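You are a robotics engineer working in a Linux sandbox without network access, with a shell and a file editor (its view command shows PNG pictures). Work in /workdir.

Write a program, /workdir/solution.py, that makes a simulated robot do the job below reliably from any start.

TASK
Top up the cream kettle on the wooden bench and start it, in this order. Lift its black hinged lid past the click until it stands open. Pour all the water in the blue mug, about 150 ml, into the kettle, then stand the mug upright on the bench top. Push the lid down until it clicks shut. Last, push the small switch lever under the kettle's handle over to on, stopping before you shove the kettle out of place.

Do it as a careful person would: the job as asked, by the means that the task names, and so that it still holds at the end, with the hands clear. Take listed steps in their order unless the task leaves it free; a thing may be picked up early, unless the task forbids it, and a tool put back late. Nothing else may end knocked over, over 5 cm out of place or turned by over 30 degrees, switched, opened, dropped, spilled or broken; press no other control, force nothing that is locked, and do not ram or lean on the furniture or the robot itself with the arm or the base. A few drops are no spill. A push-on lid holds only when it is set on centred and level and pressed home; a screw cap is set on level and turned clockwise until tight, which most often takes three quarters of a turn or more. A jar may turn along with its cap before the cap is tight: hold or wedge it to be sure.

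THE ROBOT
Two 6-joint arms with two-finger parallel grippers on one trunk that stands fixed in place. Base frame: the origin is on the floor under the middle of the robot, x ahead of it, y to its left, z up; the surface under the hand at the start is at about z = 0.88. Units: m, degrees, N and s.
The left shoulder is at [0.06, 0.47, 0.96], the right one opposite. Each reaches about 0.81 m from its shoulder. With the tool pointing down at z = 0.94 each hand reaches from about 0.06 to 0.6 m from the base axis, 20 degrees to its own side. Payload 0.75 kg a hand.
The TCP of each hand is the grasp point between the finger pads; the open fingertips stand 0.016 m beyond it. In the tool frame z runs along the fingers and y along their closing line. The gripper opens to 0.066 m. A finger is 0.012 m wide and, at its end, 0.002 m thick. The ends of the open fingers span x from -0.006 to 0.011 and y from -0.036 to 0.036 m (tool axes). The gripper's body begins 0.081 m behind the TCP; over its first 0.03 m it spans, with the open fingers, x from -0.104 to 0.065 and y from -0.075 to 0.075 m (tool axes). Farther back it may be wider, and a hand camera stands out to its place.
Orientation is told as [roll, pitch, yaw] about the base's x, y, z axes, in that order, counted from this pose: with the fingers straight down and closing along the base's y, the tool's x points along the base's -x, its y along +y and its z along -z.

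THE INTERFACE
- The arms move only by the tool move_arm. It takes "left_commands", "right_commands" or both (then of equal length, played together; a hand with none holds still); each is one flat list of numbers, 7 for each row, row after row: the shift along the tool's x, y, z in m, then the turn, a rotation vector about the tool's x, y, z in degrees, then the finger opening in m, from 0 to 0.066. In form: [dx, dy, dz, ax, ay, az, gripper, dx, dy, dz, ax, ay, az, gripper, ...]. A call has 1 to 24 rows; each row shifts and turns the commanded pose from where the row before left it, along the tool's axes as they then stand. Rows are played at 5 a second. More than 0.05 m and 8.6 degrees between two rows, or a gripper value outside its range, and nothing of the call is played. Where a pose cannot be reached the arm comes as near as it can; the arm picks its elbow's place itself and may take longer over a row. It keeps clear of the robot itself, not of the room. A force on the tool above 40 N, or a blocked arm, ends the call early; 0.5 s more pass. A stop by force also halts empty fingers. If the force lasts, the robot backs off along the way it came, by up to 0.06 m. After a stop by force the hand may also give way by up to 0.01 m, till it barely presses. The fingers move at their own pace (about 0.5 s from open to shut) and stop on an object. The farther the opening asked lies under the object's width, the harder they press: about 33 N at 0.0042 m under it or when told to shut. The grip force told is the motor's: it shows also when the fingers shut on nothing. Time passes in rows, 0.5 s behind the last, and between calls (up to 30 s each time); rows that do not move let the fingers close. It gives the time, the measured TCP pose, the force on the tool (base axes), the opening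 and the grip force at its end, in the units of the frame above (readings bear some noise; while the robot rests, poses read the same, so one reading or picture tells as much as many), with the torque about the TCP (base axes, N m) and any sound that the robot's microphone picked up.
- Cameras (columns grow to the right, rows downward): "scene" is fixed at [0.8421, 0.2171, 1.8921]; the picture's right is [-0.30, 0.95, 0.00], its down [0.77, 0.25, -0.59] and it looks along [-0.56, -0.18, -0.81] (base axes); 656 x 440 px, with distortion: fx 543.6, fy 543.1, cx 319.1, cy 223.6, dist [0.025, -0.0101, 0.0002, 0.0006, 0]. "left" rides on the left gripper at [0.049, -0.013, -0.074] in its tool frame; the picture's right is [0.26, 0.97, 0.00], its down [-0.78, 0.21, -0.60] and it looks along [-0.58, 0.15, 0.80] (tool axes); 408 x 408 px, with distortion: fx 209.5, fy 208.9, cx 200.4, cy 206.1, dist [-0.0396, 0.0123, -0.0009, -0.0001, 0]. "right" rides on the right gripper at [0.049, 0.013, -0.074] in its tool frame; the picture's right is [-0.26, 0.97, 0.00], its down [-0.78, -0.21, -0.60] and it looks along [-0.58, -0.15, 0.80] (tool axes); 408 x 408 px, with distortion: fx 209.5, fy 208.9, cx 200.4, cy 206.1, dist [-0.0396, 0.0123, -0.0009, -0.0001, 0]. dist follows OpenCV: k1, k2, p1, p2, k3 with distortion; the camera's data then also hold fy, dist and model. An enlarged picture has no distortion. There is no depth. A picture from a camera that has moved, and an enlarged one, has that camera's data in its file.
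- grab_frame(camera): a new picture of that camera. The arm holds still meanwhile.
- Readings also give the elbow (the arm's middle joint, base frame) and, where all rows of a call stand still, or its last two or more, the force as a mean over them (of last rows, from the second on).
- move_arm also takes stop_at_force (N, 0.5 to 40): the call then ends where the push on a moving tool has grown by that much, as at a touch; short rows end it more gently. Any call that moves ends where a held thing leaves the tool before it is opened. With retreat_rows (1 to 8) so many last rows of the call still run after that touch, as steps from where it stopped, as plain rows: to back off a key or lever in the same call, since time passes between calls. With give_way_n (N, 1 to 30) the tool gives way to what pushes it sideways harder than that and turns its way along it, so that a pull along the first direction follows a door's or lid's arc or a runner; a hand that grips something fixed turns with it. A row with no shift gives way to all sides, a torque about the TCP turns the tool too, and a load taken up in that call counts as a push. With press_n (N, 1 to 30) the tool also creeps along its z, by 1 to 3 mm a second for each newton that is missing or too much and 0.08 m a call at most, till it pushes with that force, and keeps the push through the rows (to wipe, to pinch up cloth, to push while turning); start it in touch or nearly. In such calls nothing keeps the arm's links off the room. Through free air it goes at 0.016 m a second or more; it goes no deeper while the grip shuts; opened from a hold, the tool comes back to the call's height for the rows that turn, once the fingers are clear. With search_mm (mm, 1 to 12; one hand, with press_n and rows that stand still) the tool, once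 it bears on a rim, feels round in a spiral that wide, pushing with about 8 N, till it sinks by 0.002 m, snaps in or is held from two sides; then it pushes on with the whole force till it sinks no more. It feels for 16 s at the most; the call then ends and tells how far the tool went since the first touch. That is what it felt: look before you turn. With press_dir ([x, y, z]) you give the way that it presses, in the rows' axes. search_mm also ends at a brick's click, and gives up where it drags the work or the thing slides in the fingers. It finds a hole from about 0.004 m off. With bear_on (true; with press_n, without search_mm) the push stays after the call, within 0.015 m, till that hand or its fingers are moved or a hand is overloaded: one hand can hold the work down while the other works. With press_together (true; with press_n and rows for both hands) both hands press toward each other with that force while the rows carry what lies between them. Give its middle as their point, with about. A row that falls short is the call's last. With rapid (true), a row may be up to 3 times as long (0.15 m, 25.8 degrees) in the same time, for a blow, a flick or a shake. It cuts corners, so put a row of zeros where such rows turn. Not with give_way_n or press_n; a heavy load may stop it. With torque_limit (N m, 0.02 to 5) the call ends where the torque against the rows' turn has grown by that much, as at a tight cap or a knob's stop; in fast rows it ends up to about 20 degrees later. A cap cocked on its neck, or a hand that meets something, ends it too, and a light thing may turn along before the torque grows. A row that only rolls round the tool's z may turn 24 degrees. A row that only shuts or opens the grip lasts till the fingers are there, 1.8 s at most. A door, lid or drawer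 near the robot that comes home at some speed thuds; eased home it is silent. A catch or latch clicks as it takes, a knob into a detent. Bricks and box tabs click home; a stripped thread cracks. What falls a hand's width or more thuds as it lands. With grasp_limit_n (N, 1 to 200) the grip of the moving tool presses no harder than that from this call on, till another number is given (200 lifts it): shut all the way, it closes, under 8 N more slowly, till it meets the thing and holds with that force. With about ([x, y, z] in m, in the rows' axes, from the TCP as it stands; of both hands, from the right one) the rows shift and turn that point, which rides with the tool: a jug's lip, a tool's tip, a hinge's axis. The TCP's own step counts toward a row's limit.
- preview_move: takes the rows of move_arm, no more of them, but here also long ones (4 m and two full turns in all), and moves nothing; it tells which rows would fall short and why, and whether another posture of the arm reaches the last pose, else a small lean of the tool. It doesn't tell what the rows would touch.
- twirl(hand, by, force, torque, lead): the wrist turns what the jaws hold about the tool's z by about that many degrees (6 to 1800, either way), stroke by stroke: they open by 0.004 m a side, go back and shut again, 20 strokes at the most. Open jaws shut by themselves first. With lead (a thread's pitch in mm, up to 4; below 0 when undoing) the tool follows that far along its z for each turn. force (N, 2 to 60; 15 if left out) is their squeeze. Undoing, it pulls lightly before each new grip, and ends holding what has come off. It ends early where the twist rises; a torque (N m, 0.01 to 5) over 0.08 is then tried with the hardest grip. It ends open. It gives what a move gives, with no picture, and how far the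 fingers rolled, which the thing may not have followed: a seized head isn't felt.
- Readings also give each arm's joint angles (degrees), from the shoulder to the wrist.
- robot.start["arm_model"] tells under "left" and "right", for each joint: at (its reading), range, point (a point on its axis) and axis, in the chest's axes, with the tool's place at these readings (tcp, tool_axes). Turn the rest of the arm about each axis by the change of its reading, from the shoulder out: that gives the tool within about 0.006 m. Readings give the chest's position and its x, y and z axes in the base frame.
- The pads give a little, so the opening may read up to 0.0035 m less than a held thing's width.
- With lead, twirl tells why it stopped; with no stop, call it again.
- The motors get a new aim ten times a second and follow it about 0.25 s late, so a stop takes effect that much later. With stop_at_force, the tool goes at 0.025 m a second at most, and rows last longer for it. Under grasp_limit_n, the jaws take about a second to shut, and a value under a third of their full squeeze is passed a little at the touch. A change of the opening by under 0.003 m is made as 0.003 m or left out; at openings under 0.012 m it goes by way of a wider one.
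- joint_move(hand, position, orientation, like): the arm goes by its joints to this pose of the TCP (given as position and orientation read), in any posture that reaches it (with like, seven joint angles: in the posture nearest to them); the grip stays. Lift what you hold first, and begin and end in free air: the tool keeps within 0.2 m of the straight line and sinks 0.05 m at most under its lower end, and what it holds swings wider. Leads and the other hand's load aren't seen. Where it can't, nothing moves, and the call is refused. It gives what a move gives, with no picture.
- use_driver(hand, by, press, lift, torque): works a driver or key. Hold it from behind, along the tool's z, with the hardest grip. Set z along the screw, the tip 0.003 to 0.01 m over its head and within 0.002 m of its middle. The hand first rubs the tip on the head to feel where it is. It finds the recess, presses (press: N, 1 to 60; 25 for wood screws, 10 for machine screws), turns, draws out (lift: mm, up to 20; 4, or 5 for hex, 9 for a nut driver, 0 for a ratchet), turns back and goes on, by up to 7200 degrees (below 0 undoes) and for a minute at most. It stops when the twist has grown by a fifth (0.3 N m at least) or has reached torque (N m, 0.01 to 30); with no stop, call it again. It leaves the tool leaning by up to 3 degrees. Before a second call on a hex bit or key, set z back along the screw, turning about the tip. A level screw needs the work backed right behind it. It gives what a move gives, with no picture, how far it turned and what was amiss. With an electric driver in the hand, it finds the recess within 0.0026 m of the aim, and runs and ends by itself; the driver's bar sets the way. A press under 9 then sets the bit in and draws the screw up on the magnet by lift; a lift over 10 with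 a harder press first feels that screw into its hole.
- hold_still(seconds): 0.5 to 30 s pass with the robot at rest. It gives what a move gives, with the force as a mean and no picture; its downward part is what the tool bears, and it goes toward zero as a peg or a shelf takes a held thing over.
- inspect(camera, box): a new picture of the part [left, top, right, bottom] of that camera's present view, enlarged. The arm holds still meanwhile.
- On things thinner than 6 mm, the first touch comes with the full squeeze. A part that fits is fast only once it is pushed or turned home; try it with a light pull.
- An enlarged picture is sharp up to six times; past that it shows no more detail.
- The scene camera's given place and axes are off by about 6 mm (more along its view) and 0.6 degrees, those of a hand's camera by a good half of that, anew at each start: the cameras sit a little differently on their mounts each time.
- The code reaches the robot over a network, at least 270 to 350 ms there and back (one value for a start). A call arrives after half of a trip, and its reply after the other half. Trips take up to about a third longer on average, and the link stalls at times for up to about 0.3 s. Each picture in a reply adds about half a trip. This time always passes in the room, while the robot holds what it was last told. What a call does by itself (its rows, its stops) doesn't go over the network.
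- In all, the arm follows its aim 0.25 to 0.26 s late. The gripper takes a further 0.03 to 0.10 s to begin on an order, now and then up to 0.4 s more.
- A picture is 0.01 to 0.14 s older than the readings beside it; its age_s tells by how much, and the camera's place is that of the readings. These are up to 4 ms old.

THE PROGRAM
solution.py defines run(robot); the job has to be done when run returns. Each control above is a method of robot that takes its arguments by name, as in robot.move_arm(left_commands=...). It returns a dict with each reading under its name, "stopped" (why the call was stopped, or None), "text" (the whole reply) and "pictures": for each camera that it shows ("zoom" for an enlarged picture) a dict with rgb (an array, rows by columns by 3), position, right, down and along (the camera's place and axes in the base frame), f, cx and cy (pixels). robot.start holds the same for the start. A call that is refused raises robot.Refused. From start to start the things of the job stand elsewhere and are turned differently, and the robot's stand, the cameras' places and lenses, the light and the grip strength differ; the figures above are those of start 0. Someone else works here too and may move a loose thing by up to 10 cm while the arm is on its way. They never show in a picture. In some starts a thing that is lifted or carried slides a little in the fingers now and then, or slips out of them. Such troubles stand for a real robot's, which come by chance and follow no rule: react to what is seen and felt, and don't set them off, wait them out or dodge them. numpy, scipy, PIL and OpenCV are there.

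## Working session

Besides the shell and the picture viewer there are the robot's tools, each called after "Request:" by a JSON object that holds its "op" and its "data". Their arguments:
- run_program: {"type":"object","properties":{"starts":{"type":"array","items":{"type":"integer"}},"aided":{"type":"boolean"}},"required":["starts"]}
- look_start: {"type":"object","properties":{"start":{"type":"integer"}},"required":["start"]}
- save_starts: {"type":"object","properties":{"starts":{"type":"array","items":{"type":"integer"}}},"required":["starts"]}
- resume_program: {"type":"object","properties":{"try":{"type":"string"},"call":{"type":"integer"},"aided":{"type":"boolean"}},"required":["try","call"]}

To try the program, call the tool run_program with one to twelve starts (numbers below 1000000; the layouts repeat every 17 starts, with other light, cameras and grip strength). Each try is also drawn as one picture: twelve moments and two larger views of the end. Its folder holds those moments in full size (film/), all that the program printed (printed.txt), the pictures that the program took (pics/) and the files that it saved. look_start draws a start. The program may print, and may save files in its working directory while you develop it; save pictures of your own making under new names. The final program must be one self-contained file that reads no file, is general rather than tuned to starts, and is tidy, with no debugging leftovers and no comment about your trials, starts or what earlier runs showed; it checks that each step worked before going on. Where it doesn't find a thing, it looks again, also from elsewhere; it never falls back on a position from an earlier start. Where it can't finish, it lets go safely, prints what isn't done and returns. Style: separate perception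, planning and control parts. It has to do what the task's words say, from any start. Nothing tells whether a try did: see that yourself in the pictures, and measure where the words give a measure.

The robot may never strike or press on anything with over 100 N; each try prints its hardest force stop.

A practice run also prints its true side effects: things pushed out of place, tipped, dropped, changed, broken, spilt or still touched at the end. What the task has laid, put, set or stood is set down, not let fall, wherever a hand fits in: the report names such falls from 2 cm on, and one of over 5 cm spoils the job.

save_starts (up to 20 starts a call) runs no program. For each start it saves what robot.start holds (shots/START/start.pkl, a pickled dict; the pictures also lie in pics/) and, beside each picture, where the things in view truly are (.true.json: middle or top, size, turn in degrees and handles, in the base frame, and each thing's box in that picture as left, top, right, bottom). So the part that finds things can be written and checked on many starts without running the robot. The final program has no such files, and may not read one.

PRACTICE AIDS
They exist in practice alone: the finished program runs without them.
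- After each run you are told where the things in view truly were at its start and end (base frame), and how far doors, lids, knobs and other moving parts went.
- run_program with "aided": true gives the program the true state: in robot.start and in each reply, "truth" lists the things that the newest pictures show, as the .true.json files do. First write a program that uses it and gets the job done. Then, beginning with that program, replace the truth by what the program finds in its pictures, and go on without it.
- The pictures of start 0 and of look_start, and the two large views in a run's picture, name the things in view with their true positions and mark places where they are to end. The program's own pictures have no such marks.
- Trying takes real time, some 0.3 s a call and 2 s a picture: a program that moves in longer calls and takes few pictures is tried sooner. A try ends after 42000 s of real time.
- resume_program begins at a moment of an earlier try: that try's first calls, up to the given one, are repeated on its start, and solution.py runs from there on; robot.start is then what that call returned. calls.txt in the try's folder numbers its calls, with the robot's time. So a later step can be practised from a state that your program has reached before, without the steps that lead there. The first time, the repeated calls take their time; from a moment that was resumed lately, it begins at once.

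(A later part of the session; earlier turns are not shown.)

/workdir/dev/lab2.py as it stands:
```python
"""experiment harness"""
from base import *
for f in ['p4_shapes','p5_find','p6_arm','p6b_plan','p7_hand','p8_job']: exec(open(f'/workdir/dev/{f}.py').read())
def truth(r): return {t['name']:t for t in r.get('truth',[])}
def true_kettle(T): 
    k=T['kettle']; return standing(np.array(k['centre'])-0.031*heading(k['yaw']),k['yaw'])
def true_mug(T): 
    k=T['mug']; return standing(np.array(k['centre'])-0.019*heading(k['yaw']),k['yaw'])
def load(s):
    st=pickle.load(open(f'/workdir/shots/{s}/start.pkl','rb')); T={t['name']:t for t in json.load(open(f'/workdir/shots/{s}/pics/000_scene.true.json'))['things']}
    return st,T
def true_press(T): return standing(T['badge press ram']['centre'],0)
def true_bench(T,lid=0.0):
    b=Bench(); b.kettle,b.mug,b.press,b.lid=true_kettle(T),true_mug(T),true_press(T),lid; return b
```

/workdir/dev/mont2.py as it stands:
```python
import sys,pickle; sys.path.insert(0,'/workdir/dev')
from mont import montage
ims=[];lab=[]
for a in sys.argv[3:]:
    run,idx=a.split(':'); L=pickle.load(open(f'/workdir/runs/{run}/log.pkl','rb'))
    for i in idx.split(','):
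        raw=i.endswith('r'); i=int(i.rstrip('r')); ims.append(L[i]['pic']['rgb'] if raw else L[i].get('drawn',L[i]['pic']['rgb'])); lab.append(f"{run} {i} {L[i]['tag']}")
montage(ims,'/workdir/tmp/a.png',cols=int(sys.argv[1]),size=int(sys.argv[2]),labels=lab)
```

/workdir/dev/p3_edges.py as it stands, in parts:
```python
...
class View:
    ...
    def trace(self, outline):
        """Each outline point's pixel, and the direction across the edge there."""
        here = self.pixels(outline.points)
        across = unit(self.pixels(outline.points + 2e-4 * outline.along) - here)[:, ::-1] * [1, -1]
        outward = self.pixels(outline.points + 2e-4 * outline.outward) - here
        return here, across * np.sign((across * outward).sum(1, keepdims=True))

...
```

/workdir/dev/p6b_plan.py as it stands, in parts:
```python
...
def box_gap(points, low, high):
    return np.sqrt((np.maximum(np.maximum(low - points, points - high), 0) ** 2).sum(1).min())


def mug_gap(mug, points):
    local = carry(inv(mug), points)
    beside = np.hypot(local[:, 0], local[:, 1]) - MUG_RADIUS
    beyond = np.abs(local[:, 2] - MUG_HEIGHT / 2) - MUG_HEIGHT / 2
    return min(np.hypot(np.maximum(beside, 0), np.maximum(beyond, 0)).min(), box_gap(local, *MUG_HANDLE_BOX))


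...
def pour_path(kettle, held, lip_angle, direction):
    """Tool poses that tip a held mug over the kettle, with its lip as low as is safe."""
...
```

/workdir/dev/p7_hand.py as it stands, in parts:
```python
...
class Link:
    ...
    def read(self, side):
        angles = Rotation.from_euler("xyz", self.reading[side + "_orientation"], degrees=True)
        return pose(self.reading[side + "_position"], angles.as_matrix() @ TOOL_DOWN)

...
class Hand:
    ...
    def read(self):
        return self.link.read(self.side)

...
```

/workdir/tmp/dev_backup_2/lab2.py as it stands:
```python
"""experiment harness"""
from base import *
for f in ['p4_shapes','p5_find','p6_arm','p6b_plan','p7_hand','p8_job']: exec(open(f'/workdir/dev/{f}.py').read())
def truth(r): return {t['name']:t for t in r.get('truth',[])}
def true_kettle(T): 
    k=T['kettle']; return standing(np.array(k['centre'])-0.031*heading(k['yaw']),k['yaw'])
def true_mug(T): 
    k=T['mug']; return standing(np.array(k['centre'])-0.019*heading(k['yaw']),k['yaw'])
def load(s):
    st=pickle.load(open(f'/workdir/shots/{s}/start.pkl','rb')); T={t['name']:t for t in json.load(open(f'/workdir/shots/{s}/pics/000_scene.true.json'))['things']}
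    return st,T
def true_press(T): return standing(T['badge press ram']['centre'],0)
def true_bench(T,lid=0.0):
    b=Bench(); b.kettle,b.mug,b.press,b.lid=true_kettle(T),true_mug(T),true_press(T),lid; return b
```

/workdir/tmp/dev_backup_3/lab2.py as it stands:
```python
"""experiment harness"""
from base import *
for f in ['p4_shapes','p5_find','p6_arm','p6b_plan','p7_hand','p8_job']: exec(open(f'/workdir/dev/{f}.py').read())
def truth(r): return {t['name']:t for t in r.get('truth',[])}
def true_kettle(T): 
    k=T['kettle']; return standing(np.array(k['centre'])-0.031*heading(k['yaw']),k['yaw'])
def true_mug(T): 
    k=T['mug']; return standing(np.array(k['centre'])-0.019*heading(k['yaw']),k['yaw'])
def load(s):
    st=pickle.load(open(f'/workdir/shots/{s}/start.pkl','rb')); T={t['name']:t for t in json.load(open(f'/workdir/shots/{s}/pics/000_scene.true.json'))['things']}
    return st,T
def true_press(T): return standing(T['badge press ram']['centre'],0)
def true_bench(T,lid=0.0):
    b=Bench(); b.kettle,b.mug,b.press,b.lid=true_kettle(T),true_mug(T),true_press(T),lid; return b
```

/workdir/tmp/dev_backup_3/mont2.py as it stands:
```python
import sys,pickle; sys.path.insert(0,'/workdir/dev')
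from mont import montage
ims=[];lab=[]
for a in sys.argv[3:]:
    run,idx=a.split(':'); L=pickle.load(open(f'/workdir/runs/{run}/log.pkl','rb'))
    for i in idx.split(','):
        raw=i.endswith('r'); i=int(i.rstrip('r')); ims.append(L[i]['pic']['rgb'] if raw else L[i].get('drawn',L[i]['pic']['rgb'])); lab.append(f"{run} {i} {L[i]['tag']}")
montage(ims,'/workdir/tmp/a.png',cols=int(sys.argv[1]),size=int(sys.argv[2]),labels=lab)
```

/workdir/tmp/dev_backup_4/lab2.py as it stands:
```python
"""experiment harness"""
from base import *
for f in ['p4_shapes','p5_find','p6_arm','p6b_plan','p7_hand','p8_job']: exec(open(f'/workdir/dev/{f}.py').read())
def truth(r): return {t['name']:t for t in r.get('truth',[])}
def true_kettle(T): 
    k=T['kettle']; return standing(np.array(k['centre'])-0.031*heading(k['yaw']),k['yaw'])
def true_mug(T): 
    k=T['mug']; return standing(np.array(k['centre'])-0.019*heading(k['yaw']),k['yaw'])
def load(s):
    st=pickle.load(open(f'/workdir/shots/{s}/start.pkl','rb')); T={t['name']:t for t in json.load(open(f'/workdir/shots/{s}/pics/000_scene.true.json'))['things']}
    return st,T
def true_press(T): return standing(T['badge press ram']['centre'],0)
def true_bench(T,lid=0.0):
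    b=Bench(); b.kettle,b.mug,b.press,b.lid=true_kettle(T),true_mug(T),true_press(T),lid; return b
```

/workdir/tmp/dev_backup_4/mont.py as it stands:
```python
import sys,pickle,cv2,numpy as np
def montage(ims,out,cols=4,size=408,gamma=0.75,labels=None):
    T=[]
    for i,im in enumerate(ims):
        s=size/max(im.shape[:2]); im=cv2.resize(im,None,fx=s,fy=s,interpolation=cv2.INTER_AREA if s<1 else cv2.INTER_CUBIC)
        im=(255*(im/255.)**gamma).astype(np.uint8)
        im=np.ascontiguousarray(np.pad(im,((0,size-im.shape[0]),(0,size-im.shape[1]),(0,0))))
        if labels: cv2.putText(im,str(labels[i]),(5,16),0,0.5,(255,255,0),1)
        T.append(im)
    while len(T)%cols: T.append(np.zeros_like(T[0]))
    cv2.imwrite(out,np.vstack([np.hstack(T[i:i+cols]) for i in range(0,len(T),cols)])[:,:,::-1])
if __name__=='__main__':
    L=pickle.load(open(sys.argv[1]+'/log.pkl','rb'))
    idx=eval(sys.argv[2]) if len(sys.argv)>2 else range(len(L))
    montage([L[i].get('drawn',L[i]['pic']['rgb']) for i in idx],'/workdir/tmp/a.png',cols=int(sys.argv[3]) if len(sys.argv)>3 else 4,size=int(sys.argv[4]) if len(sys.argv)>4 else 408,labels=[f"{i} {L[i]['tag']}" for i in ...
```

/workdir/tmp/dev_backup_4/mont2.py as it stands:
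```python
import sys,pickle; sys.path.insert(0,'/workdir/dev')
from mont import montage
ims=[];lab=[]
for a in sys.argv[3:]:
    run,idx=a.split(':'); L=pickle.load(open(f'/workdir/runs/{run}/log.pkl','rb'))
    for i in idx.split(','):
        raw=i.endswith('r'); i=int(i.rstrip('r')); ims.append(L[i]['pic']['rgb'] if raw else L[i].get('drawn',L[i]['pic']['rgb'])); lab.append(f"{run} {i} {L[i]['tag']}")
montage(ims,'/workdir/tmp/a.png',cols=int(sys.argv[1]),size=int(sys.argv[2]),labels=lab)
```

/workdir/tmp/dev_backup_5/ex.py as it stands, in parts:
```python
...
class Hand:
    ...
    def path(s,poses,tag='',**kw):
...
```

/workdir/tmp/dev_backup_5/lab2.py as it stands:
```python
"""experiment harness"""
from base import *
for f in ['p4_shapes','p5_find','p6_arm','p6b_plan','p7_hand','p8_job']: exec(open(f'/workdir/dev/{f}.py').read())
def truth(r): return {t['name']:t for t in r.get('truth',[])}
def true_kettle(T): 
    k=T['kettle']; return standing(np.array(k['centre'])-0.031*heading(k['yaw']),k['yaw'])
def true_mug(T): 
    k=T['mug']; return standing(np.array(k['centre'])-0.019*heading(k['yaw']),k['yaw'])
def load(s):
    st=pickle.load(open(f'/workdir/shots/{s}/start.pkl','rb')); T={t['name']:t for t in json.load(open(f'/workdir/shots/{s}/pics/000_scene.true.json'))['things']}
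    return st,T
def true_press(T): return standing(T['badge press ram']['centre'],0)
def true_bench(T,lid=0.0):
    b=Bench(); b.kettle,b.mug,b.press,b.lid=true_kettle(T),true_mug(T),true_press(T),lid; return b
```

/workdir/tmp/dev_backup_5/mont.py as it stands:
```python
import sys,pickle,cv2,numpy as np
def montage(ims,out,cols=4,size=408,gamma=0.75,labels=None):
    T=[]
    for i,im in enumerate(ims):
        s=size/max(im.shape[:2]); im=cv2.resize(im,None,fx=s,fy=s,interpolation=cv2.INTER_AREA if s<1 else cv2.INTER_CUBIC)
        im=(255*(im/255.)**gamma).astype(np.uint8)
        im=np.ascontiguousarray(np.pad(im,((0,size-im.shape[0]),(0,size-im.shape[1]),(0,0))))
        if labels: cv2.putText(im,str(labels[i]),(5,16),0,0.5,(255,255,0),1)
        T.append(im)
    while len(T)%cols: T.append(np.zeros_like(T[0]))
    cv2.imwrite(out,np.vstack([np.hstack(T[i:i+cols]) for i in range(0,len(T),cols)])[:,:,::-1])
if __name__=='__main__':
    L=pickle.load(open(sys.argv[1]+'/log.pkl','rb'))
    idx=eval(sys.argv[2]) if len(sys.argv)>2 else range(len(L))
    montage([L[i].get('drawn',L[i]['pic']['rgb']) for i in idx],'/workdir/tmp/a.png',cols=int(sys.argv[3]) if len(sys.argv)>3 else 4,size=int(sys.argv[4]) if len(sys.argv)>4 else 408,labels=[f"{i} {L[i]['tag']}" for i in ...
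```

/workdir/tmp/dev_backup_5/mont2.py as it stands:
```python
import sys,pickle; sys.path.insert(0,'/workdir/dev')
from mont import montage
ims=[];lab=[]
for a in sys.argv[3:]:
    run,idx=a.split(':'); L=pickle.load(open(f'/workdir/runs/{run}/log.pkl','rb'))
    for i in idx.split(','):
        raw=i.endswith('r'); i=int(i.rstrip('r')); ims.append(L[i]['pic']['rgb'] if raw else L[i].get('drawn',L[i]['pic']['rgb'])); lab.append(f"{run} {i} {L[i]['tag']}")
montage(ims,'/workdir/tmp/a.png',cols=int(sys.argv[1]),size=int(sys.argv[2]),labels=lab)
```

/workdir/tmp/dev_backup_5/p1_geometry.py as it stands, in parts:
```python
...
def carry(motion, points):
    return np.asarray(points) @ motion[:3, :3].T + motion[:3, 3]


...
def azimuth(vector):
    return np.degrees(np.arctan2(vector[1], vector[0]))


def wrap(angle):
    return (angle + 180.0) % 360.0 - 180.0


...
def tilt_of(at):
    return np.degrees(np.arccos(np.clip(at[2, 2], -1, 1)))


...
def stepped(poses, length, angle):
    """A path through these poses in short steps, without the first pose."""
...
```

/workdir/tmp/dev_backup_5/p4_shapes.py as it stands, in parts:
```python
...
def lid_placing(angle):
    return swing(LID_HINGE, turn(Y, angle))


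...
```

Request:
{"op": "run_program", "data": {"starts": [204,207,209,228,213,216], "aided": true}}

```text
start 204: the program ran to its end; ended at 211 s after 125 calls; force stops 0; side effects: none; picture: runs/036_start204/film.png
truly, at the start (base frame, m): kettle lid middle [0.449, -0.105, 1.095], turned to -0.0 degrees (shut 0.0, open 82.0); mug middle [0.369, -0.327, 0.927], turned -95.0 degrees; kettle middle [0.45, -0.077, 0.994], turned 90.0 degrees; merchandise bench top [0.615, -0.4, 0.88], turned -90.0 degrees; kettle switch middle [0.547, -0.053, 0.918], turned to -0.0 degrees (shut 0.0, open 14.0); heat press heat knob middle [0.4, 0.427, 0.932], turned to 0.0 degrees (shut 0.0, open 270.0); badge press ram middle [0.565, -0.35, 1.027], slid to -0.0 (shut 0.0, open 0.078); heat press lid middle [0.579, 0.65, 1.217], turned to 55.0 degrees (shut -1.0, open 55.0); badge press lever middle [0.621, -0.35, 1.255], turned to -0.0 degrees (shut 0.0, open 60.0); badge blank middle [0.35, -0.688, 0.882], turned -90.0 degrees; badge blank middle [0.44, -0.688, 0.882], turned -90.0 degrees; badge blank middle [0.53, -0.688, 0.882], turned -90.0 degrees
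truly, at the end (base frame, m): kettle lid middle [0.446, -0.1, 1.095], turned to -0.0 degrees (shut 0.0, open 82.0); mug middle [0.363, -0.328, 0.927], turned -98.0 degrees; kettle middle [0.448, -0.072, 0.994], turned 88.0 degrees; merchandise bench top [0.615, -0.4, 0.88], turned -90.0 degrees; kettle switch middle [0.544, -0.052, 0.909], turned to 14.0 degrees (shut 0.0, open 14.0); kettle base middle [0.449, -0.107, 0.891], turned 90.0 degrees; badge press ram middle [0.565, -0.35, 1.027], slid to -0.0 (shut 0.0, open 0.078); badge press lever middle [0.621, -0.35, 1.255], turned to -0.0 degrees (shut 0.0, open 60.0); heat press power switch middle [0.406, 0.377, 0.934], turned to -12.0 degrees (shut -12.0, open 12.0)
truly, parts that move: kettle lid turns from 0 (shut) to 82 (open) degrees: -0 at the start, -0 to 82 on the way, -0 at the end; kettle switch turns from 0 (shut) to 14 (open) degrees: -0 at the start, -0 to 14 on the way, 14 at the end; heat press heat knob turns from 0 (shut) to 270 (open) degrees: 0 at the start, 0 to 0 on the way, 0 at the end; badge press ram slides from 0 (shut) to 78 (open) mm: -0 at the start, -0 to -0 on the way, -0 at the end; heat press lid turns from -1 (shut) to 55 (open) degrees: 55 at the start, 55 to 55 on the way, 55 at the end; badge press lever turns from 0 (shut) to 60 (open) degrees: -0 at the start, -0 to -0 on the way, -0 at the end; heat press power switch turns from -12 (shut) to 12 (open) degrees: -12 at the start, -12 to -12 on the way, -12 at the end
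FAULT blind
open_lid: the right camera doesn't show the kettle where it was
Done.

start 207: the program ran to its end; ended at 266 s after 158 calls; force stops 0; side effects: none; picture: runs/036_start207/film.png
truly, at the start (base frame, m): kettle lid middle [0.449, -0.056, 1.095], turned to -0.0 degrees (shut 0.0, open 82.0); mug middle [0.298, -0.232, 0.927], turned -158.0 degrees; kettle middle [0.45, -0.028, 0.994], turned 90.0 degrees; merchandise bench top [0.615, -0.4, 0.88], turned -90.0 degrees; kettle switch middle [0.547, -0.004, 0.918], turned to -0.0 degrees (shut 0.0, open 14.0); heat press heat knob middle [0.4, 0.427, 0.932], turned to 0.0 degrees (shut 0.0, open 270.0); badge press ram middle [0.565, -0.35, 1.027], slid to -0.0 (shut 0.0, open 0.078); badge blank middle [0.35, -0.639, 0.882], turned -90.0 degrees; heat press lid middle [0.579, 0.65, 1.217], turned to 55.0 degrees (shut -1.0, open 55.0); badge blank middle [0.44, -0.639, 0.882], turned -90.0 degrees; badge press lever middle [0.621, -0.35, 1.255], turned to -0.0 degrees (shut 0.0, open 60.0); badge blank middle [0.53, -0.639, 0.882], turned -90.0 degrees
truly, at the end (base frame, m): kettle lid middle [0.451, -0.056, 1.095], turned to -0.0 degrees (shut 0.0, open 82.0); mug middle [0.298, -0.233, 0.927], turned -159.0 degrees; kettle middle [0.455, -0.028, 0.994], turned 83.0 degrees; merchandise bench top [0.615, -0.4, 0.88], turned -90.0 degrees; kettle switch middle [0.553, -0.017, 0.909], turned to 14.0 degrees (shut 0.0, open 14.0); badge press ram middle [0.565, -0.35, 1.027], slid to -0.0 (shut 0.0, open 0.078); badge press lever middle [0.621, -0.35, 1.255], turned to -0.0 degrees (shut 0.0, open 60.0); kettle base middle [0.45, -0.059, 0.891], turned 90.0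 degrees; heat press power switch middle [0.406, 0.377, 0.934], turned to -12.0 degrees (shut -12.0, open 12.0)
truly, parts that move: kettle lid turns from 0 (shut) to 82 (open) degrees: -0 at the start, -0 to 82 on the way, -0 at the end; kettle switch turns from 0 (shut) to 14 (open) degrees: -0 at the start, -0 to 14 on the way, 14 at the end; heat press heat knob turns from 0 (shut) to 270 (open) degrees: 0 at the start, 0 to 0 on the way, 0 at the end; badge press ram slides from 0 (shut) to 78 (open) mm: -0 at the start, -0 to -0 on the way, -0 at the end; heat press lid turns from -1 (shut) to 55 (open) degrees: 55 at the start, 55 to 55 on the way, 55 at the end; badge press lever turns from 0 (shut) to 60 (open) degrees: -0 at the start, -0 to -0 on the way, -0 at the end; heat press power switch turns from -12 (shut) to 12 (open) degrees: -12 at the start, -12 to -12 on the way, -12 at the end
FAULT half open
open_lid: made up
FAULT mug late
top_up: the mug's wall isn't between the fingers
Done.

start 209: the program ran to its end; ended at 270 s after 157 calls; force stops 0; side effects: none; picture: runs/036_start209/film.png
truly, at the start (base frame, m): kettle lid middle [0.399, -0.095, 1.095], turned to -0.0 degrees (shut 0.0, open 82.0); mug middle [0.463, -0.272, 0.927], turned 11.0 degrees; kettle middle [0.4, -0.067, 0.994], turned 90.0 degrees; merchandise bench top [0.565, -0.5, 0.88], turned -90.0 degrees; kettle switch middle [0.497, -0.043, 0.918], turned to -0.0 degrees (shut 0.0, open 14.0); heat press lid middle [0.529, 0.55, 1.217], turned to 55.0 degrees (shut -1.0, open 55.0); badge press ram middle [0.515, -0.45, 1.027], slid to -0.0 (shut 0.0, open 0.078); heat press heat knob middle [0.35, 0.327, 0.932], turned to 0.0 degrees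 (shut 0.0, open 270.0); badge press lever middle [0.571, -0.45, 1.255], turned to -0.0 degrees (shut 0.0, open 60.0); heat press power switch middle [0.356, 0.277, 0.934], turned to -12.0 degrees (shut -12.0, open 12.0); badge blank middle [0.3, -0.678, 0.882], turned -90.0 degrees; badge blank middle [0.39, -0.678, 0.882], turned -90.0 degrees; badge blank middle [0.48, -0.678, 0.882], turned -90.0 degrees
truly, at the end (base frame, m): kettle lid middle [0.4, -0.09, 1.095], turned to -0.0 degrees (shut 0.0, open 82.0); mug middle [0.463, -0.269, 0.927], turned 15.0 degrees; kettle middle [0.4, -0.062, 0.994], turned 91.0 degrees; merchandise bench top [0.565, -0.5, 0.88], turned -90.0 degrees; kettle switch middle [0.495, -0.037, 0.909], turned to 14.0 degrees (shut 0.0, open 14.0); heat press power switch middle [0.356, 0.277, 0.934], turned to -12.0 degrees (shut -12.0, open 12.0); kettle base middle [0.4, -0.098, 0.891], turned 90.0 degrees; badge press ram middle [0.515, -0.45, 1.027], slid to -0.0 (shut 0.0, open 0.078); badge press lever middle [0.571, -0.45, 1.255], turned to -0.0 degrees (shut 0.0, open 60.0)
truly, parts that move: kettle lid turns from 0 (shut) to 82 (open) degrees: -0 at the start, -0 to 82 on the way, -0 at the end; kettle switch turns from 0 (shut) to 14 (open) degrees: -0 at the start, -0 to 14 on the way, 14 at the end; heat press lid turns from -1 (shut) to 55 (open) degrees: 55 at the start, 55 to 55 on the way, 55 at the end; badge press ram slides from 0 (shut) to 78 (open) mm: -0 at the start, -0 to -0 on the way, -0 at the end; heat press heat knob turns from 0 (shut) to 270 (open) degrees: 0 at the start, 0 to 0 on the way, 0 at the end; badge press lever turns from 0 (shut) to 60 (open) degrees: -0 at the start, -0 to -0 on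 the way, -0 at the end; heat press power switch turns from -12 (shut) to 12 (open) degrees: -12 at the start, -12 to -12 on the way, -12 at the end
FAULT kettle
open_lid: the right camera doesn't show the kettle where it was
FAULT after pour
top_up: made up
Done.

start 228: the program ran to its end; ended at 272 s after 164 calls; force stops 0; side effects: none; picture: runs/036_start228/film.png
truly, at the start (base frame, m): kettle lid middle [0.449, -0.071, 1.095], turned to -0.0 degrees (shut 0.0, open 82.0); mug middle [0.329, -0.343, 0.927], turned 73.0 degrees; kettle middle [0.45, -0.043, 0.994], turned 90.0 degrees; merchandise bench top [0.615, -0.35, 0.88], turned -90.0 degrees; kettle switch middle [0.547, -0.019, 0.918], turned to -0.0 degrees (shut 0.0, open 14.0); heat press heat knob middle [0.4, 0.477, 0.932], turned to 0.0 degrees (shut 0.0, open 270.0); heat press power switch middle [0.406, 0.427, 0.934], turned to -12.0 degrees (shut -12.0, open 12.0); badge blank middle [0.35, -0.654, 0.882], turned -90.0 degrees; badge press ram middle [0.565, -0.3, 1.027], slid to -0.0 (shut 0.0, open 0.078); badge blank middle [0.44, -0.654, 0.882], turned -90.0 degrees; heat press lid middle [0.579, 0.7, 1.217], turned to 55.0 degrees (shut -1.0, open 55.0); badge press lever middle [0.621, -0.3, 1.255], turned to -0.0 degrees (shut 0.0, open 60.0); badge blank middle [0.53, -0.654, 0.882], turned -90.0 degrees
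truly, at the end (base frame, m): kettle lid middle [0.456, -0.081, 1.095], turned to -0.0 degrees (shut 0.0, open 82.0); mug middle [0.33, -0.346, 0.927], turned 61.0 degrees; kettle middle [0.451, -0.054, 0.994], turned 101.0 degrees; merchandise bench top [0.615, -0.35, 0.88], turned -90.0 degrees; kettle switch middle [0.541, -0.013, 0.909], turned to 14.0 degrees (shut 0.0, open 14.0); badge press ram middle [0.565, -0.3, 1.027], slid to -0.0 (shut 0.0, open 0.078); badge press lever middle [0.621, -0.3, 1.255], turned to -0.0 degrees (shut 0.0, open 60.0); kettle base middle [0.454, -0.081, 0.891], turned 91.0 degrees
truly, parts that move: kettle lid turns from 0 (shut) to 82 (open) degrees: -0 at the start, -0 to 82 on the way, -0 at the end; kettle switch turns from 0 (shut) to 14 (open) degrees: -0 at the start, -0 to 14 on the way, 14 at the end; heat press heat knob turns from 0 (shut) to 270 (open) degrees: 0 at the start, 0 to 0 on the way, 0 at the end; heat press power switch turns from -12 (shut) to 12 (open) degrees: -12 at the start, -12 to -12 on the way, -12 at the end; badge press ram slides from 0 (shut) to 78 (open) mm: -0 at the start, -0 to -0 on the way, -0 at the end; heat press lid turns from -1 (shut) to 55 (open) degrees: 55 at the start, 55 to 55 on the way, 55 at the end; badge press lever turns from 0 (shut) to 60 (open) degrees: -0 at the start, -0 to -0 on the way, -0 at the end
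FAULT ajar
open_lid: made up
FAULT half shut
shut_lid: made up
FAULT no switch
switch_on: made up
Done.

start 213: the program ran to its end; ended at 277 s after 163 calls; force stops 0; side effects: none; picture: runs/036_start213/film.png
truly, at the start (base frame, m): kettle lid middle [0.403, 0.003, 1.095], turned to -0.0 degrees (shut 0.0, open 82.0); mug middle [0.51, -0.246, 0.927], turned -68.0 degrees; kettle middle [0.404, 0.031, 0.994], turned 90.0 degrees; merchandise bench top [0.615, -0.45, 0.88], turned -90.0 degrees; kettle switch middle [0.501, 0.055, 0.918], turned to -0.0 degrees (shut 0.0, open 14.0); heat press heat knob middle [0.4, 0.377, 0.932], turned to 0.0 degrees (shut 0.0, open 270.0); heat press power switch middle [0.406, 0.327, 0.934], turned to -12.0 degrees (shut -12.0, open 12.0); badge blank middle [0.304, -0.58, 0.882], turned -90.0 degrees; badge press ram middle [0.565, -0.4, 1.027], slid to -0.0 (shut 0.0, open 0.078); badge blank middle [0.394, -0.58, 0.882], turned -90.0 degrees; heat press lid middle [0.579, 0.6, 1.217], turned to 55.0 degrees (shut -1.0, open 55.0); badge press lever middle [0.621, -0.4, 1.255], turned to -0.0 degrees (shut 0.0, open 60.0); badge blank middle [0.484, -0.58, 0.882], turned -90.0 degrees
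truly, at the end (base frame, m): kettle lid middle [0.401, 0.003, 1.095], turned to -0.0 degrees (shut 0.0, open 82.0); mug middle [0.509, -0.257, 0.927], turned -84.0 degrees; kettle middle [0.403, 0.031, 0.994], turned 86.0 degrees; merchandise bench top [0.615, -0.45, 0.88], turned -90.0 degrees; kettle switch middle [0.5, 0.049, 0.909], turned to 14.0 degrees (shut 0.0, open 14.0); kettle base middle [0.404, 0.0, 0.891], turned 90.0 degrees; badge press ram middle [0.565, -0.4, 1.027], slid to -0.0 (shut 0.0, open 0.078); badge press lever middle [0.621, -0.4, 1.255], turned to -0.0 degrees (shut 0.0, open 60.0)
truly, parts that move: kettle lid turns from 0 (shut) to 82 (open) degrees: -0 at the start, -0 to 82 on the way, -0 at the end; kettle switch turns from 0 (shut) to 14 (open) degrees: -0 at the start, -0 to 14 on the way, 14 at the end; heat press heat knob turns from 0 (shut) to 270 (open) degrees: 0 at the start, 0 to 0 on the way, 0 at the end; heat press power switch turns from -12 (shut) to 12 (open) degrees: -12 at the start, -12 to -12 on the way, -12 at the end; badge press ram slides from 0 (shut) to 78 (open) mm: -0 at the start, -0 to -0 on the way, -0 at the end; heat press lid turns from -1 (shut) to 55 (open) degrees: 55 at the start, 55 to 55 on the way, 55 at the end; badge press lever turns from 0 (shut) to 60 (open) degrees: -0 at the start, -0 to -0 on the way, -0 at the end
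FAULT mug
top_up: the mug doesn't stand where it was
FAULT slip
top_up: the held thing left the tool
FAULT no click
shut_lid: made up
Done.

start 216: the program ran to its end; ended at 196 s after 114 calls; force stops 0; side effects: none; picture: runs/036_start216/film.png
truly, at the start (base frame, m): kettle lid middle [0.499, -0.001, 1.095], turned to -0.0 degrees (shut 0.0, open 82.0); mug middle [0.401, -0.192, 0.927], turned -127.0 degrees; kettle middle [0.5, 0.026, 0.994], turned 90.0 degrees; merchandise bench top [0.665, -0.5, 0.88], turned -90.0 degrees; kettle switch middle [0.597, 0.05, 0.918], turned to -0.0 degrees (shut 0.0, open 14.0); badge blank middle [0.4, -0.585, 0.882], turned -90.0 degrees; badge press ram middle [0.615, -0.45, 1.027], slid to -0.0 (shut 0.0, open 0.078); heat press lid middle [0.629, 0.55, 1.217], turned to 55.0 degrees (shut -1.0, open 55.0); badge blank middle [0.49, -0.585, 0.882], turned -90.0 degrees; badge press lever middle [0.671, -0.45, 1.255], turned to -0.0 degrees (shut 0.0, open 60.0); badge blank middle [0.58, -0.585, 0.882], turned -90.0 degrees
truly, at the end (base frame, m): kettle lid middle [0.498, -0.001, 1.095], turned to -0.0 degrees (shut 0.0, open 82.0); mug middle [0.39, -0.188, 0.927], turned -121.0 degrees; kettle middle [0.5, 0.027, 0.994], turned 86.0 degrees; kettle switch middle [0.597, 0.043, 0.909], turned to 14.0 degrees (shut 0.0, open 14.0); heat press power switch middle [0.456, 0.277, 0.934], turned to -12.0 degrees (shut -12.0, open 12.0); heat press heat knob middle [0.45, 0.327, 0.932], turned to 0.0 degrees (shut 0.0, open 270.0); kettle base middle [0.5, -0.005, 0.891], turned 90.0 degrees
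truly, parts that move: kettle lid turns from 0 (shut) to 82 (open) degrees: -0 at the start, -0 to 82 on the way, -0 at the end; kettle switch turns from 0 (shut) to 14 (open) degrees: -0 at the start, -0 to 14 on the way, 14 at the end; badge press ram slides from 0 (shut) to 78 (open) mm: -0 at the start, -0 to -0 on the way, -0 at the end; heat press lid turns from -1 (shut) to 55 (open) degrees: 55 at the start, 55 to 55 on the way, 55 at the end; badge press lever turns from 0 (shut) to 60 (open) degrees: -0 at the start, -0 to -0 on the way, -0 at the end; heat press power switch turns from -12 (shut) to 12 (open) degrees: -12 at the start, -12 to -12 on the way, -12 at the end; heat press heat knob turns from 0 (shut) to 270 (open) degrees: 0 at the start, 0 to 0 on the way, 0 at the end
FAULT mug early
FAULT mug rim
Done.
```

```bash
cd /workdir; echo '{}' > tmp/faults.json; python3 dev/summ.py 036; grep -v "lamp\|mug\|plan\|pour" runs/036_start228/trace.txt | sed 's/array//g; s/np.float64//g' | cut -c1-130; echo; head -24 runs/036_start204/trace.txt | sed 's/array//g; s/np.float64//g' | cut -c1-130
```

```text
036_start204 kettle 5.9 2 | sup sv 0.69/168 rim 0.52/77 knob 0.37/36 mug 0.69/72 held 0.67/44 sw 0.60/44 | dip 46-56 depth 14-17 err 16 | F 8.5 11.0 3.0 read 36
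036_start207 kettle 3.3 7 | sup sv 0.81/185 rim 0.61/69 knob 0.57/70 mug 0.95/104 held 0.80/35 sw 0.59/42 | dip 48-50 depth 18-18 err 8 | F 8.5 5.5 11.0 4.5 read 32
036_start209 kettle 5.4 3 | sup sv 0.66/175 rim 0.32/47 knob 0.60/70 mug 0.90/100 held 0.87/37 sw 0.63/55 | dip 47-53 depth 17-20 err 8 | F 5.5 8.0 3.0 read 25
036_start213 kettle 3.2 4 | sup sv 0.75/148 rim 0.79/97 knob 0.60/72 mug 0.01/1 held 0.69/34 sw 0.67/54 | dip 42-54 depth 14-17 err 8 | F 7.0 11.0 3.0 read 28
036_start216 kettle 2.5 4 | sup sv 0.82/176 rim 0.76/90 knob 0.66/81 mug 0.83/86 held 0.77/36 sw 0.53/44 | dip 40-41 depth 16-17 err 5 | F 8.5 11.0 4.5 read 32
036_start228 kettle 13.1 11 | sup sv 0.63/178 rim 0.65/81 knob 0.50/61 mug 0.98/111 held 0.89/59 sw 0.48/39 | dip 50-57 depth 13-20 err 11 | F 4.0 5.5 8.0 4.5 read 29
    mount left 1.0 [-0.2 -1.7 -0.9]
    mount right 1.0 [ 3.9 -0.4 -0.4]
-1 find kettle (([441.9, -69. ]), (89.1)) true (([450., -74.]), 90.0, -0.0)
0 find kettle (([473.6, -64.3]), (89.0)) true (([450., -74.]), 90.0, -0.0)
1 9.4 survey r sup 0.94 224 shift 6.3 1.5 
2 9.4 survey l sup 0.79 216 shift 17.4 4.5 
    lid dark 0.0 true -0.0
3 14.9 holding_kettle r sup 0.80 125 shift 5.2 0.6 
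4 17.4 holding_kettle r sup 0.85 104 shift 0.4 0.1 
    push press_rim r 8.0 off [3.1 0.2 2.1] F [10 12 24] g 0.0
5 24.0 holding_knob l sup 0.73 129 shift 2.9 0.9 
6 26.7 holding_knob l sup 0.58 74 shift 2.5 0.5 
    push unlatch_lid l 2.5 off [-0.6  0.3  0.4] F [-14  16 -16] g 0.0228
    push unlatch_lid l 4.0 off [1.3 0.7 8.2] F [ -6   9 -14] g 0.0228
FAULT ajar
7 find kettle (([437.6, -66.8]), (89.1)) true (([448.5, -75. ]), 89.0, 2.9)
8 45.5 survey r sup 0.86 202 shift 2.4 0.8 
9 45.5 survey l sup 0.73 199 shift 2.1 0.3 
    lid dark 0.0 true 2.9
10 50.2 holding_kettle r sup 0.65 105 shift 2.7 0.9 
11 52.7 holding_kettle r sup 0.67 81 shift 1.8 0.8 
    push press_rim r 8.0 off [2.3 0.8 1.4] F [ 1  2 19] g 0.0
12 59.6 holding_knob l sup 0.70 126 shift 1.1 0.9 
13 62.5 holding_knob l sup 0.56 61 shift 1.2 0.6 
    push unlatch_lid l 2.5 off [ 0.2 -0.1  1.3] F [-6 10 -9] g 0.0228
    push unlatch_lid l 4.0 off [1.3 0.  3.9] F [ -5   4 -11] g 0.0228
    push unlatch_lid l 5.5 off [2.2 1.3 8.7] F [ -3   0 -12] g 0.0228
14 find kettle (([438.5, -63.8]), (86.3)) true (([449.4, -74. ]), 87.0, 81.8)
15 85.3 survey r sup 0.87 193 shift 1.6 0.6 
16 85.3 survey l sup 0.75 202 shift 3.2 0.5 
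    lid dark 1.0 true 81.8
17 press [ 545. -280.] err [-9.2  9.9]
    lid dark 1.0 true 81.8
    lid dark 1.0 true 81.8
29 find kettle (([441.8, -61.2]), (90.0)) true (([452.5, -70. ]), 91.0, 82.0)
30 161.7 survey r sup 0.87 206 shift 1.5 0.9 
31 161.7 survey l sup 0.75 206 shift 1.6 0.6 
    lid dark 1.0 true 82.0
32 166.3 holding_knob l sup 0.61 128 shift 4.2 0.4 
33 170.4 holding_knob l sup 0.63 66 shift 6.7 1.5 
FAULT half shut
34 find kettle (([440.4, -70.1]), (101.7)) true (([457.9, -84.4]), 101.0, 2.9)
35 184.3 survey r sup 0.82 201 shift 5.0 1.2 
36 184.3 survey l sup 0.64 180 shift 5.1 0.6 
    lid dark 0.0 true 2.9
37 189.2 holding_knob l sup 0.67 126 shift 5.0 0.8 
38 193.1 holding_knob l sup 0.50 63 shift 2.2 0.7 
    push push_to_click l 2.0 off [ 0.2 -0.1 -0.6] F [-10  18   2] g 0.0228
    push push_to_click l 4.0 off [ 0.5 -0.4 -0.9] F [-9 10  9] g 0.0228
    push push_to_click l 6.0 off [ 0.5 -0.4 -1. ] F [-5  7 10] g 0.0228
   ! push_to_click left 201.6  heard: click
    push push_to_click l 8.0 off [ 0.4 -0.6 -3.5] F [  8 -12  24] g 0.0228
39 find kettle (([439.4, -66.8]), (101.8)) true (([456.9, -84.4]), 101.0, -0.0)
40 209.5 survey r sup 0.84 207 shift 2.7 0.7 
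41 209.5 survey l sup 0.63 178 shift 1.2 0.2 
    lid dark 0.0 true -0.0
42 218.1 switch_on l sup 0.62 97 shift 11.1 1.7 
43 221.6 switch_on l sup 0.48 40 shift 5.3 0.6 
44 224.1 switch_on l sup 0.48 39 shift 5.4 0.6 
FAULT no switch
45 find kettle (([435.8, -64.7]), (101.5)) true (([456.9, -84.4]), 101.0, -0.0)
46 238.5 survey r sup 0.80 197 shift 4.1 0.2 
47 238.5 survey l sup 0.65 181 shift 2.4 0.2 
    lid dark 0.0 true -0.0
48 246.2 switch_on l sup 0.62 90 shift 8.8 1.2 
49 249.5 switch_on l sup 0.52 44 shift 3.7 0.7 
50 252.0 switch_on l sup 0.51 41 shift 4.6 0.4 
    push push_to_click l 1.5 off [-0.7  0.5 -4.1] F [-10   7   4] g 0.0651
    push push_to_click l 3.0 off [-0.6  0.6 -4.5] F [-6  5  7] g 0.0649
   ! push_to_click left 259.8  heard: click
    push push_to_click l 4.5 off [ -0.9   1.2 -14.5] F [ 2 -2  8] g 0.0651
51 262.4 switch_on l sup 0.50 41 shift 1.7 0.1 

FAULT blind
    mount left 0.95 [ 6.4  2.4 -2.3]
    mount right 0.97 [ 2.   0.9 -0.6]
-1 find kettle None true (([ 450., -108.]), 90.0, -0.0)
0 find kettle None true (([ 450., -108.]), 90.0, -0.0)
1 find kettle (([ 477.1, -147.7]), (-111.1)) true (([ 450., -108.]), 90.0, -0.0)
2 find kettle (([ 457. , -109.7]), (89.7)) true (([ 450., -108.]), 90.0, -0.0)
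3 13.1 survey r sup 0.73 168 shift 34.0 3.3 
4 13.1 survey l sup 0.77 207 shift 43.8 2.0 
    lid dark 0.0 true -0.0
5 17.8 holding_kettle r sup 0.61 84 shift 27.2 2.1 
6 find kettle (([ 475.1, -147.3]), (90.1)) true (([ 450., -108.]), 90.0, -0.0)
7 21.7 survey r sup 0.72 176 shift 6.7 1.7 
8 21.7 survey l sup 0.82 223 shift 2.7 0.8 
    lid dark 0.0 true -0.0
9 26.3 holding_kettle r sup 0.52 77 shift 23.4 2.1 
10 29.0 holding_kettle r sup 0.83 92 shift 4.3 2.0 
    push press_rim r 8.0 off [ 0.5 -1.5  4.9] F [ 2  0 20] g 0.0
11 37.2 holding_knob l sup 0.75 135 shift 12.0 1.1 
12 40.9 holding_knob l sup 0.58 90 shift 2.3 1.4 
    push unlatch_lid l 2.5 off [-0.2  0.3  0.3] F [ -3   4 -15] g 0.0216
    push unlatch_lid l 4.0 off [-0.4  0.3  0.4] F [  7 -11  -9] g 0.0216
    push unlatch_lid l 5.5 off [-0.4  0.3  0.5] F [  5 -13 -10] g 0.0216
    push unlatch_lid l 7.0 off [-0.   0.4  2.3] F [-1 -2 -9] g 0.0218
```

```bash
cd /workdir; python3 - <<'E'
import pickle,numpy as np
np.set_printoptions(precision=4,suppress=True)
M=pickle.load(open('runs/036_start228/moves.pkl','rb'))
for m in M:
    r=m['reading']
    if 165<r['clock']<184: print(m['where'],m['side'],r['clock'],np.array(r['left_position']),r['left_orientation'],r['left_grip_width'],r['left_grip_force'],r['left_ft_force'])
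L=pickle.load(open('runs/036_start228/log.pkl','rb'))
for i in range(16,40): print(i,L[i]['tag'],L[i]['truth']['kettle']['centre'],L[i]['truth']['kettle']['yaw'],end=' | ')
E
python3 dev/mont2.py 3 520 036_start228:31,32,33
```

```text
holding_knob left 166.3 [0.3909 0.0579 1.2146] [7.8, -47.7, -56.3] 0.0658 0.1 [-10.9, 12.5, -11.0]
holding_knob left 170.4 [0.4403 0.0261 1.1685] [-78.3, -59.9, -4.3] 0.0658 0.1 [-0.7, -1.3, 5.1]
holding_knob left 172.3 [ 0.4392 -0.0047  1.1587] [-79.5, -60.6, -4.5] 0.0398 0.2 [-13.5, 11.6, -3.9]
holding_knob left 173.7 [ 0.4399 -0.0054  1.1584] [-79.3, -60.5, -4.7] 0.0214 32.7 [-15.5, 13.4, 1.1]
swing_lid left 176.4 [ 0.4409 -0.0533  1.1626] [-48.0, -65.3, -16.6] 0.0214 32.7 [-14.7, 20.4, 0.9]
holding_knob left 177.6 [ 0.4412 -0.0538  1.1625] [-47.7, -65.3, -16.8] 0.0214 33.4 [-7.6, 9.9, -0.4]
holding_knob left 179.0 [ 0.4368 -0.0571  1.1642] [-48.0, -65.2, -16.8] 0.0453 0.2 [-9.0, 9.7, -2.3]
holding_knob left 180.9 [ 0.4158 -0.0023  1.1903] [-48.2, -65.0, -16.7] 0.0453 0.2 [13.8, -13.6, 1.8]
survey left 183.3 [0.2884 0.0723 1.2071] [6.4, -35.2, -58.9] 0.066 0.1 [-4.7, 11.7, -13.3]
16 survey [0.451, -0.043, 0.994] 87.0 | 17 scout [0.451, -0.043, 0.994] 87.0 | 18 locate_mug [0.451, -0.043, 0.994] 87.0 | 19 take_mug [0.451, -0.043, 0.994] 87.0 | 20 take_mug [0.451, -0.043, 0.994] 87.0 | 21 pour [0.451, -0.043, 0.994] 87.0 | 22 pour [0.451, -0.043, 0.994] 87.0 | 23 pour [0.451, -0.043, 0.994] 87.0 | 24 pour [0.451, -0.043, 0.994] 87.0 | 25 pour [0.452, -0.039, 0.994] 91.0 | 26 lower_mug [0.452, -0.039, 0.994] 91.0 | 27 lower_mug [0.452, -0.039, 0.994] 91.0 | 28 locate_mug [0.452, -0.039, 0.994] 91.0 | 29 survey [0.452, -0.039, 0.994] 91.0 | 30 survey [0.452, -0.039, 0.994] 91.0 | 31 survey [0.452, -0.039, 0.994] 91.0 | 32 holding_knob [0.452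, -0.039, 0.994] 91.0 | 33 holding_knob [0.452, -0.039, 0.994] 91.0 | 34 survey [0.452, -0.054, 0.994] 101.0 | 35 survey [0.452, -0.054, 0.994] 101.0 | 36 survey [0.452, -0.054, 0.994] 101.0 | 37 holding_knob [0.452, -0.054, 0.994] 101.0 | 38 holding_knob [0.452, -0.054, 0.994] 101.0 | 39 survey [0.451, -0.054, 0.994] 101.0 | 
```

View /workdir/tmp/a.png

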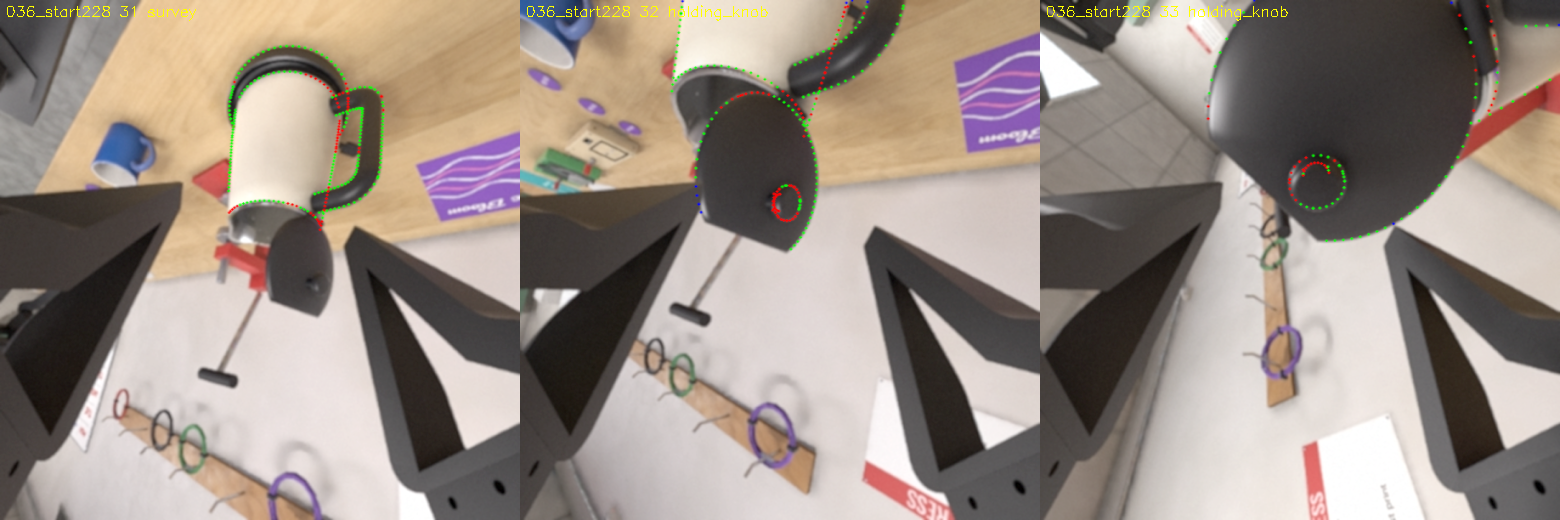

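```bash
cd /workdir; cat > dev/tshift.py <<'E'
from lab2 import *
import glob
for d in sorted(sum([glob.glob(f'/workdir/runs/{p}_*') for p in sys.argv[1:]],[])):
    L=[l for l in pickle.load(open(d+'/log.pkl','rb')) if 'kettle' in l['truth']]; o=d.split('/')[-1]+' '
    for a,b in zip(L,L[1:]):
        A,B=true_kettle(a['truth']),true_kettle(b['truth']); s=(B-A)[:2,3]*1000; y=wrap(azimuth(B[:,0])-azimuth(A[:,0]))
        la,lb=(l['truth'].get('kettle lid',{}).get('now') for l in (a,b))
        if np.abs(s).max()>1.2 or abs(y)>1.2 or (la!=lb and a['tag']=='pour'):
            what={'holding_knob':'close' if (la or 0)>40 else 'open'}.get(a['tag'],a['tag'])
            o+=f'| {what} {s[0]:.0f},{s[1]:.0f} {y:.0f}° '+(f'lid {la}>{lb} ' if a['tag']=='pour' else '')
    print(o)
E
python3 dev/tshift.py 018 019 031 035 036
```

```text
018_start1 | open 2,-1 -4° | close -2,2 0° 
018_start12 | open 1,0 -2° | close -6,3 -1° 
018_start14 | open 1,1 -2° | pour 0,0 0° lid 82.0>81.9 
018_start3 | open 2,-1 -3° | close -3,1 -2° 
018_start4 | close -4,3 -1° 
018_start6 | open 1,0 -2° | close -2,1 0° 
019_start24 | close -3,1 -1° 
019_start25 | open -0,0 -2° 
019_start26 | close -2,5 1° 
019_start27 | open 0,0 -3° | close -6,2 -1° 
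019_start28 | open -0,2 -2° | pour 0,0 0° lid 81.9>81.8 
019_start30 | pour 0,0 0° lid 81.9>82.0 | close -3,3 0° 
031_start18 | open 0,1 -3° | close 2,-3 1° 
031_start211 | open 1,1 -1° | close -3,1 -1° 
031_start218 | close -4,1 -2° 
031_start226 | open 2,-1 -2° | pour 2,6 4° lid 82.0>82.0 | pour 0,-2 0° lid 82.0>82.0 
031_start231 
031_start255 | open -0,2 -2° | close -4,2 -1° 
035_start18 | close -3,1 -1° 
035_start202 
035_start214 | open 0,2 -3° | close -3,1 -2° 
035_start231 | open 1,0 -2° | close -4,-2 0° 
035_start232 | close -4,-2 -2° 
035_start248 | open 1,0 -2° | close -2,0 -1° 
035_start278 | open -0,-1 -2° | close -5,3 -3° 
036_start204 | open -1,2 -1° | close -3,3 -1° 
036_start207 | open 3,0 -5° | close -2,1 -1° 
036_start209 | open 1,0 -2° | pour 3,3 4° lid 81.9>82.0 | pour 0,4 2° lid 82.0>82.0 | pour -1,-3 -1° lid 82.0>82.0 | close -3,1 -2° 
036_start213 | open 1,-1 -2° | close -4,2 -1° 
036_start216 | open 0,0 -3° | close -3,1 -1° 
036_start228 | open -2,-1 -1° | open 1,1 -2° | pour 3,4 4° lid 81.8>82.0 | close 5,-14 10° 
```

```bash
cd /workdir; cat > dev/tpourgap.py <<'E'
from lab2 import *
import glob,re
np.set_printoptions(precision=0,suppress=True,linewidth=200)
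names=['body','cam','back','wrist','f0','f1','f2']
for d in sorted(sum([glob.glob(f'/workdir/runs/{p}_*') for p in sys.argv[1:]],[])):
    L=pickle.load(open(d+'/log.pkl','rb')); P=[l for l in L if l['tag']=='pour' and l['side']=='right']
    if len(P)<3: continue
    T=open(d+'/trace.txt').read().split('\n'); pl=[l for l in T if l.strip().startswith('plan [')][1]
    c,lip,dr=[float(x) for x in re.findall(r'-?\d+\.?\d*',pl)][3:]
    K=P[2]['kettle']; held=P[1]['fit']; path=pour_path(K,held,lip,dr); fine=stepped(path,0.01,3)
    lid=carry(K@lid_placing(82),LID_POINTS); body=carry(K,KETTLE_POINTS)
    boxes=HAND_BOXES+[(low-Y*0.005,high+Y*0.005) for low,high in FINGER_BOXES]
    G=np.array([[box_gap(carry(inv(t),lid),*b) for b in boxes]+[mug_gap(t@held,lid)] for t in fine])*1000
    B=np.array([[box_gap(carry(inv(t),body),*b) for b in boxes]+[mug_gap(t@held,body)] for t in fine])*1000
    i,j=np.unravel_index(G.argmin(),G.shape); end=np.array([box_gap(carry(inv(P[2]['tool']),lid),*b) for b in boxes])*1000
    m=P[2]['truth']['mug']; err=carry(P[2]['tool']@P[2]['fit'],[0.019,0,0.0475])-K[:3,3]-(m['centre']-true_kettle(P[1]['truth'])[:3,3])
    print(d.split('/')[-1],'cost',c,'lid',G.min(0),'at tilt %.0f'%tilt_of(fine[i]@held),'kettle',B.min(0)[[0,1,7]],'end',end.min().round(),'off',(P[2]['tool']-path[-1])[:3,3]*1000,'err',err*1000)
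E
python3 dev/tpourgap.py 019 031 035 036
```

```text
Traceback (most recent call last):
  File "/workdir/dev/tpourgap.py", line 8, in <module>
    T=open(d+'/trace.txt').read().split('\n'); pl=[l for l in T if l.strip().startswith('plan [')][1]
                                                  ~~~~~~~~~~~~~~~~~~~~~~~~~~~~~~~~~~~~~~~~~~~~~~~~^^^
IndexError: list index out of range
```

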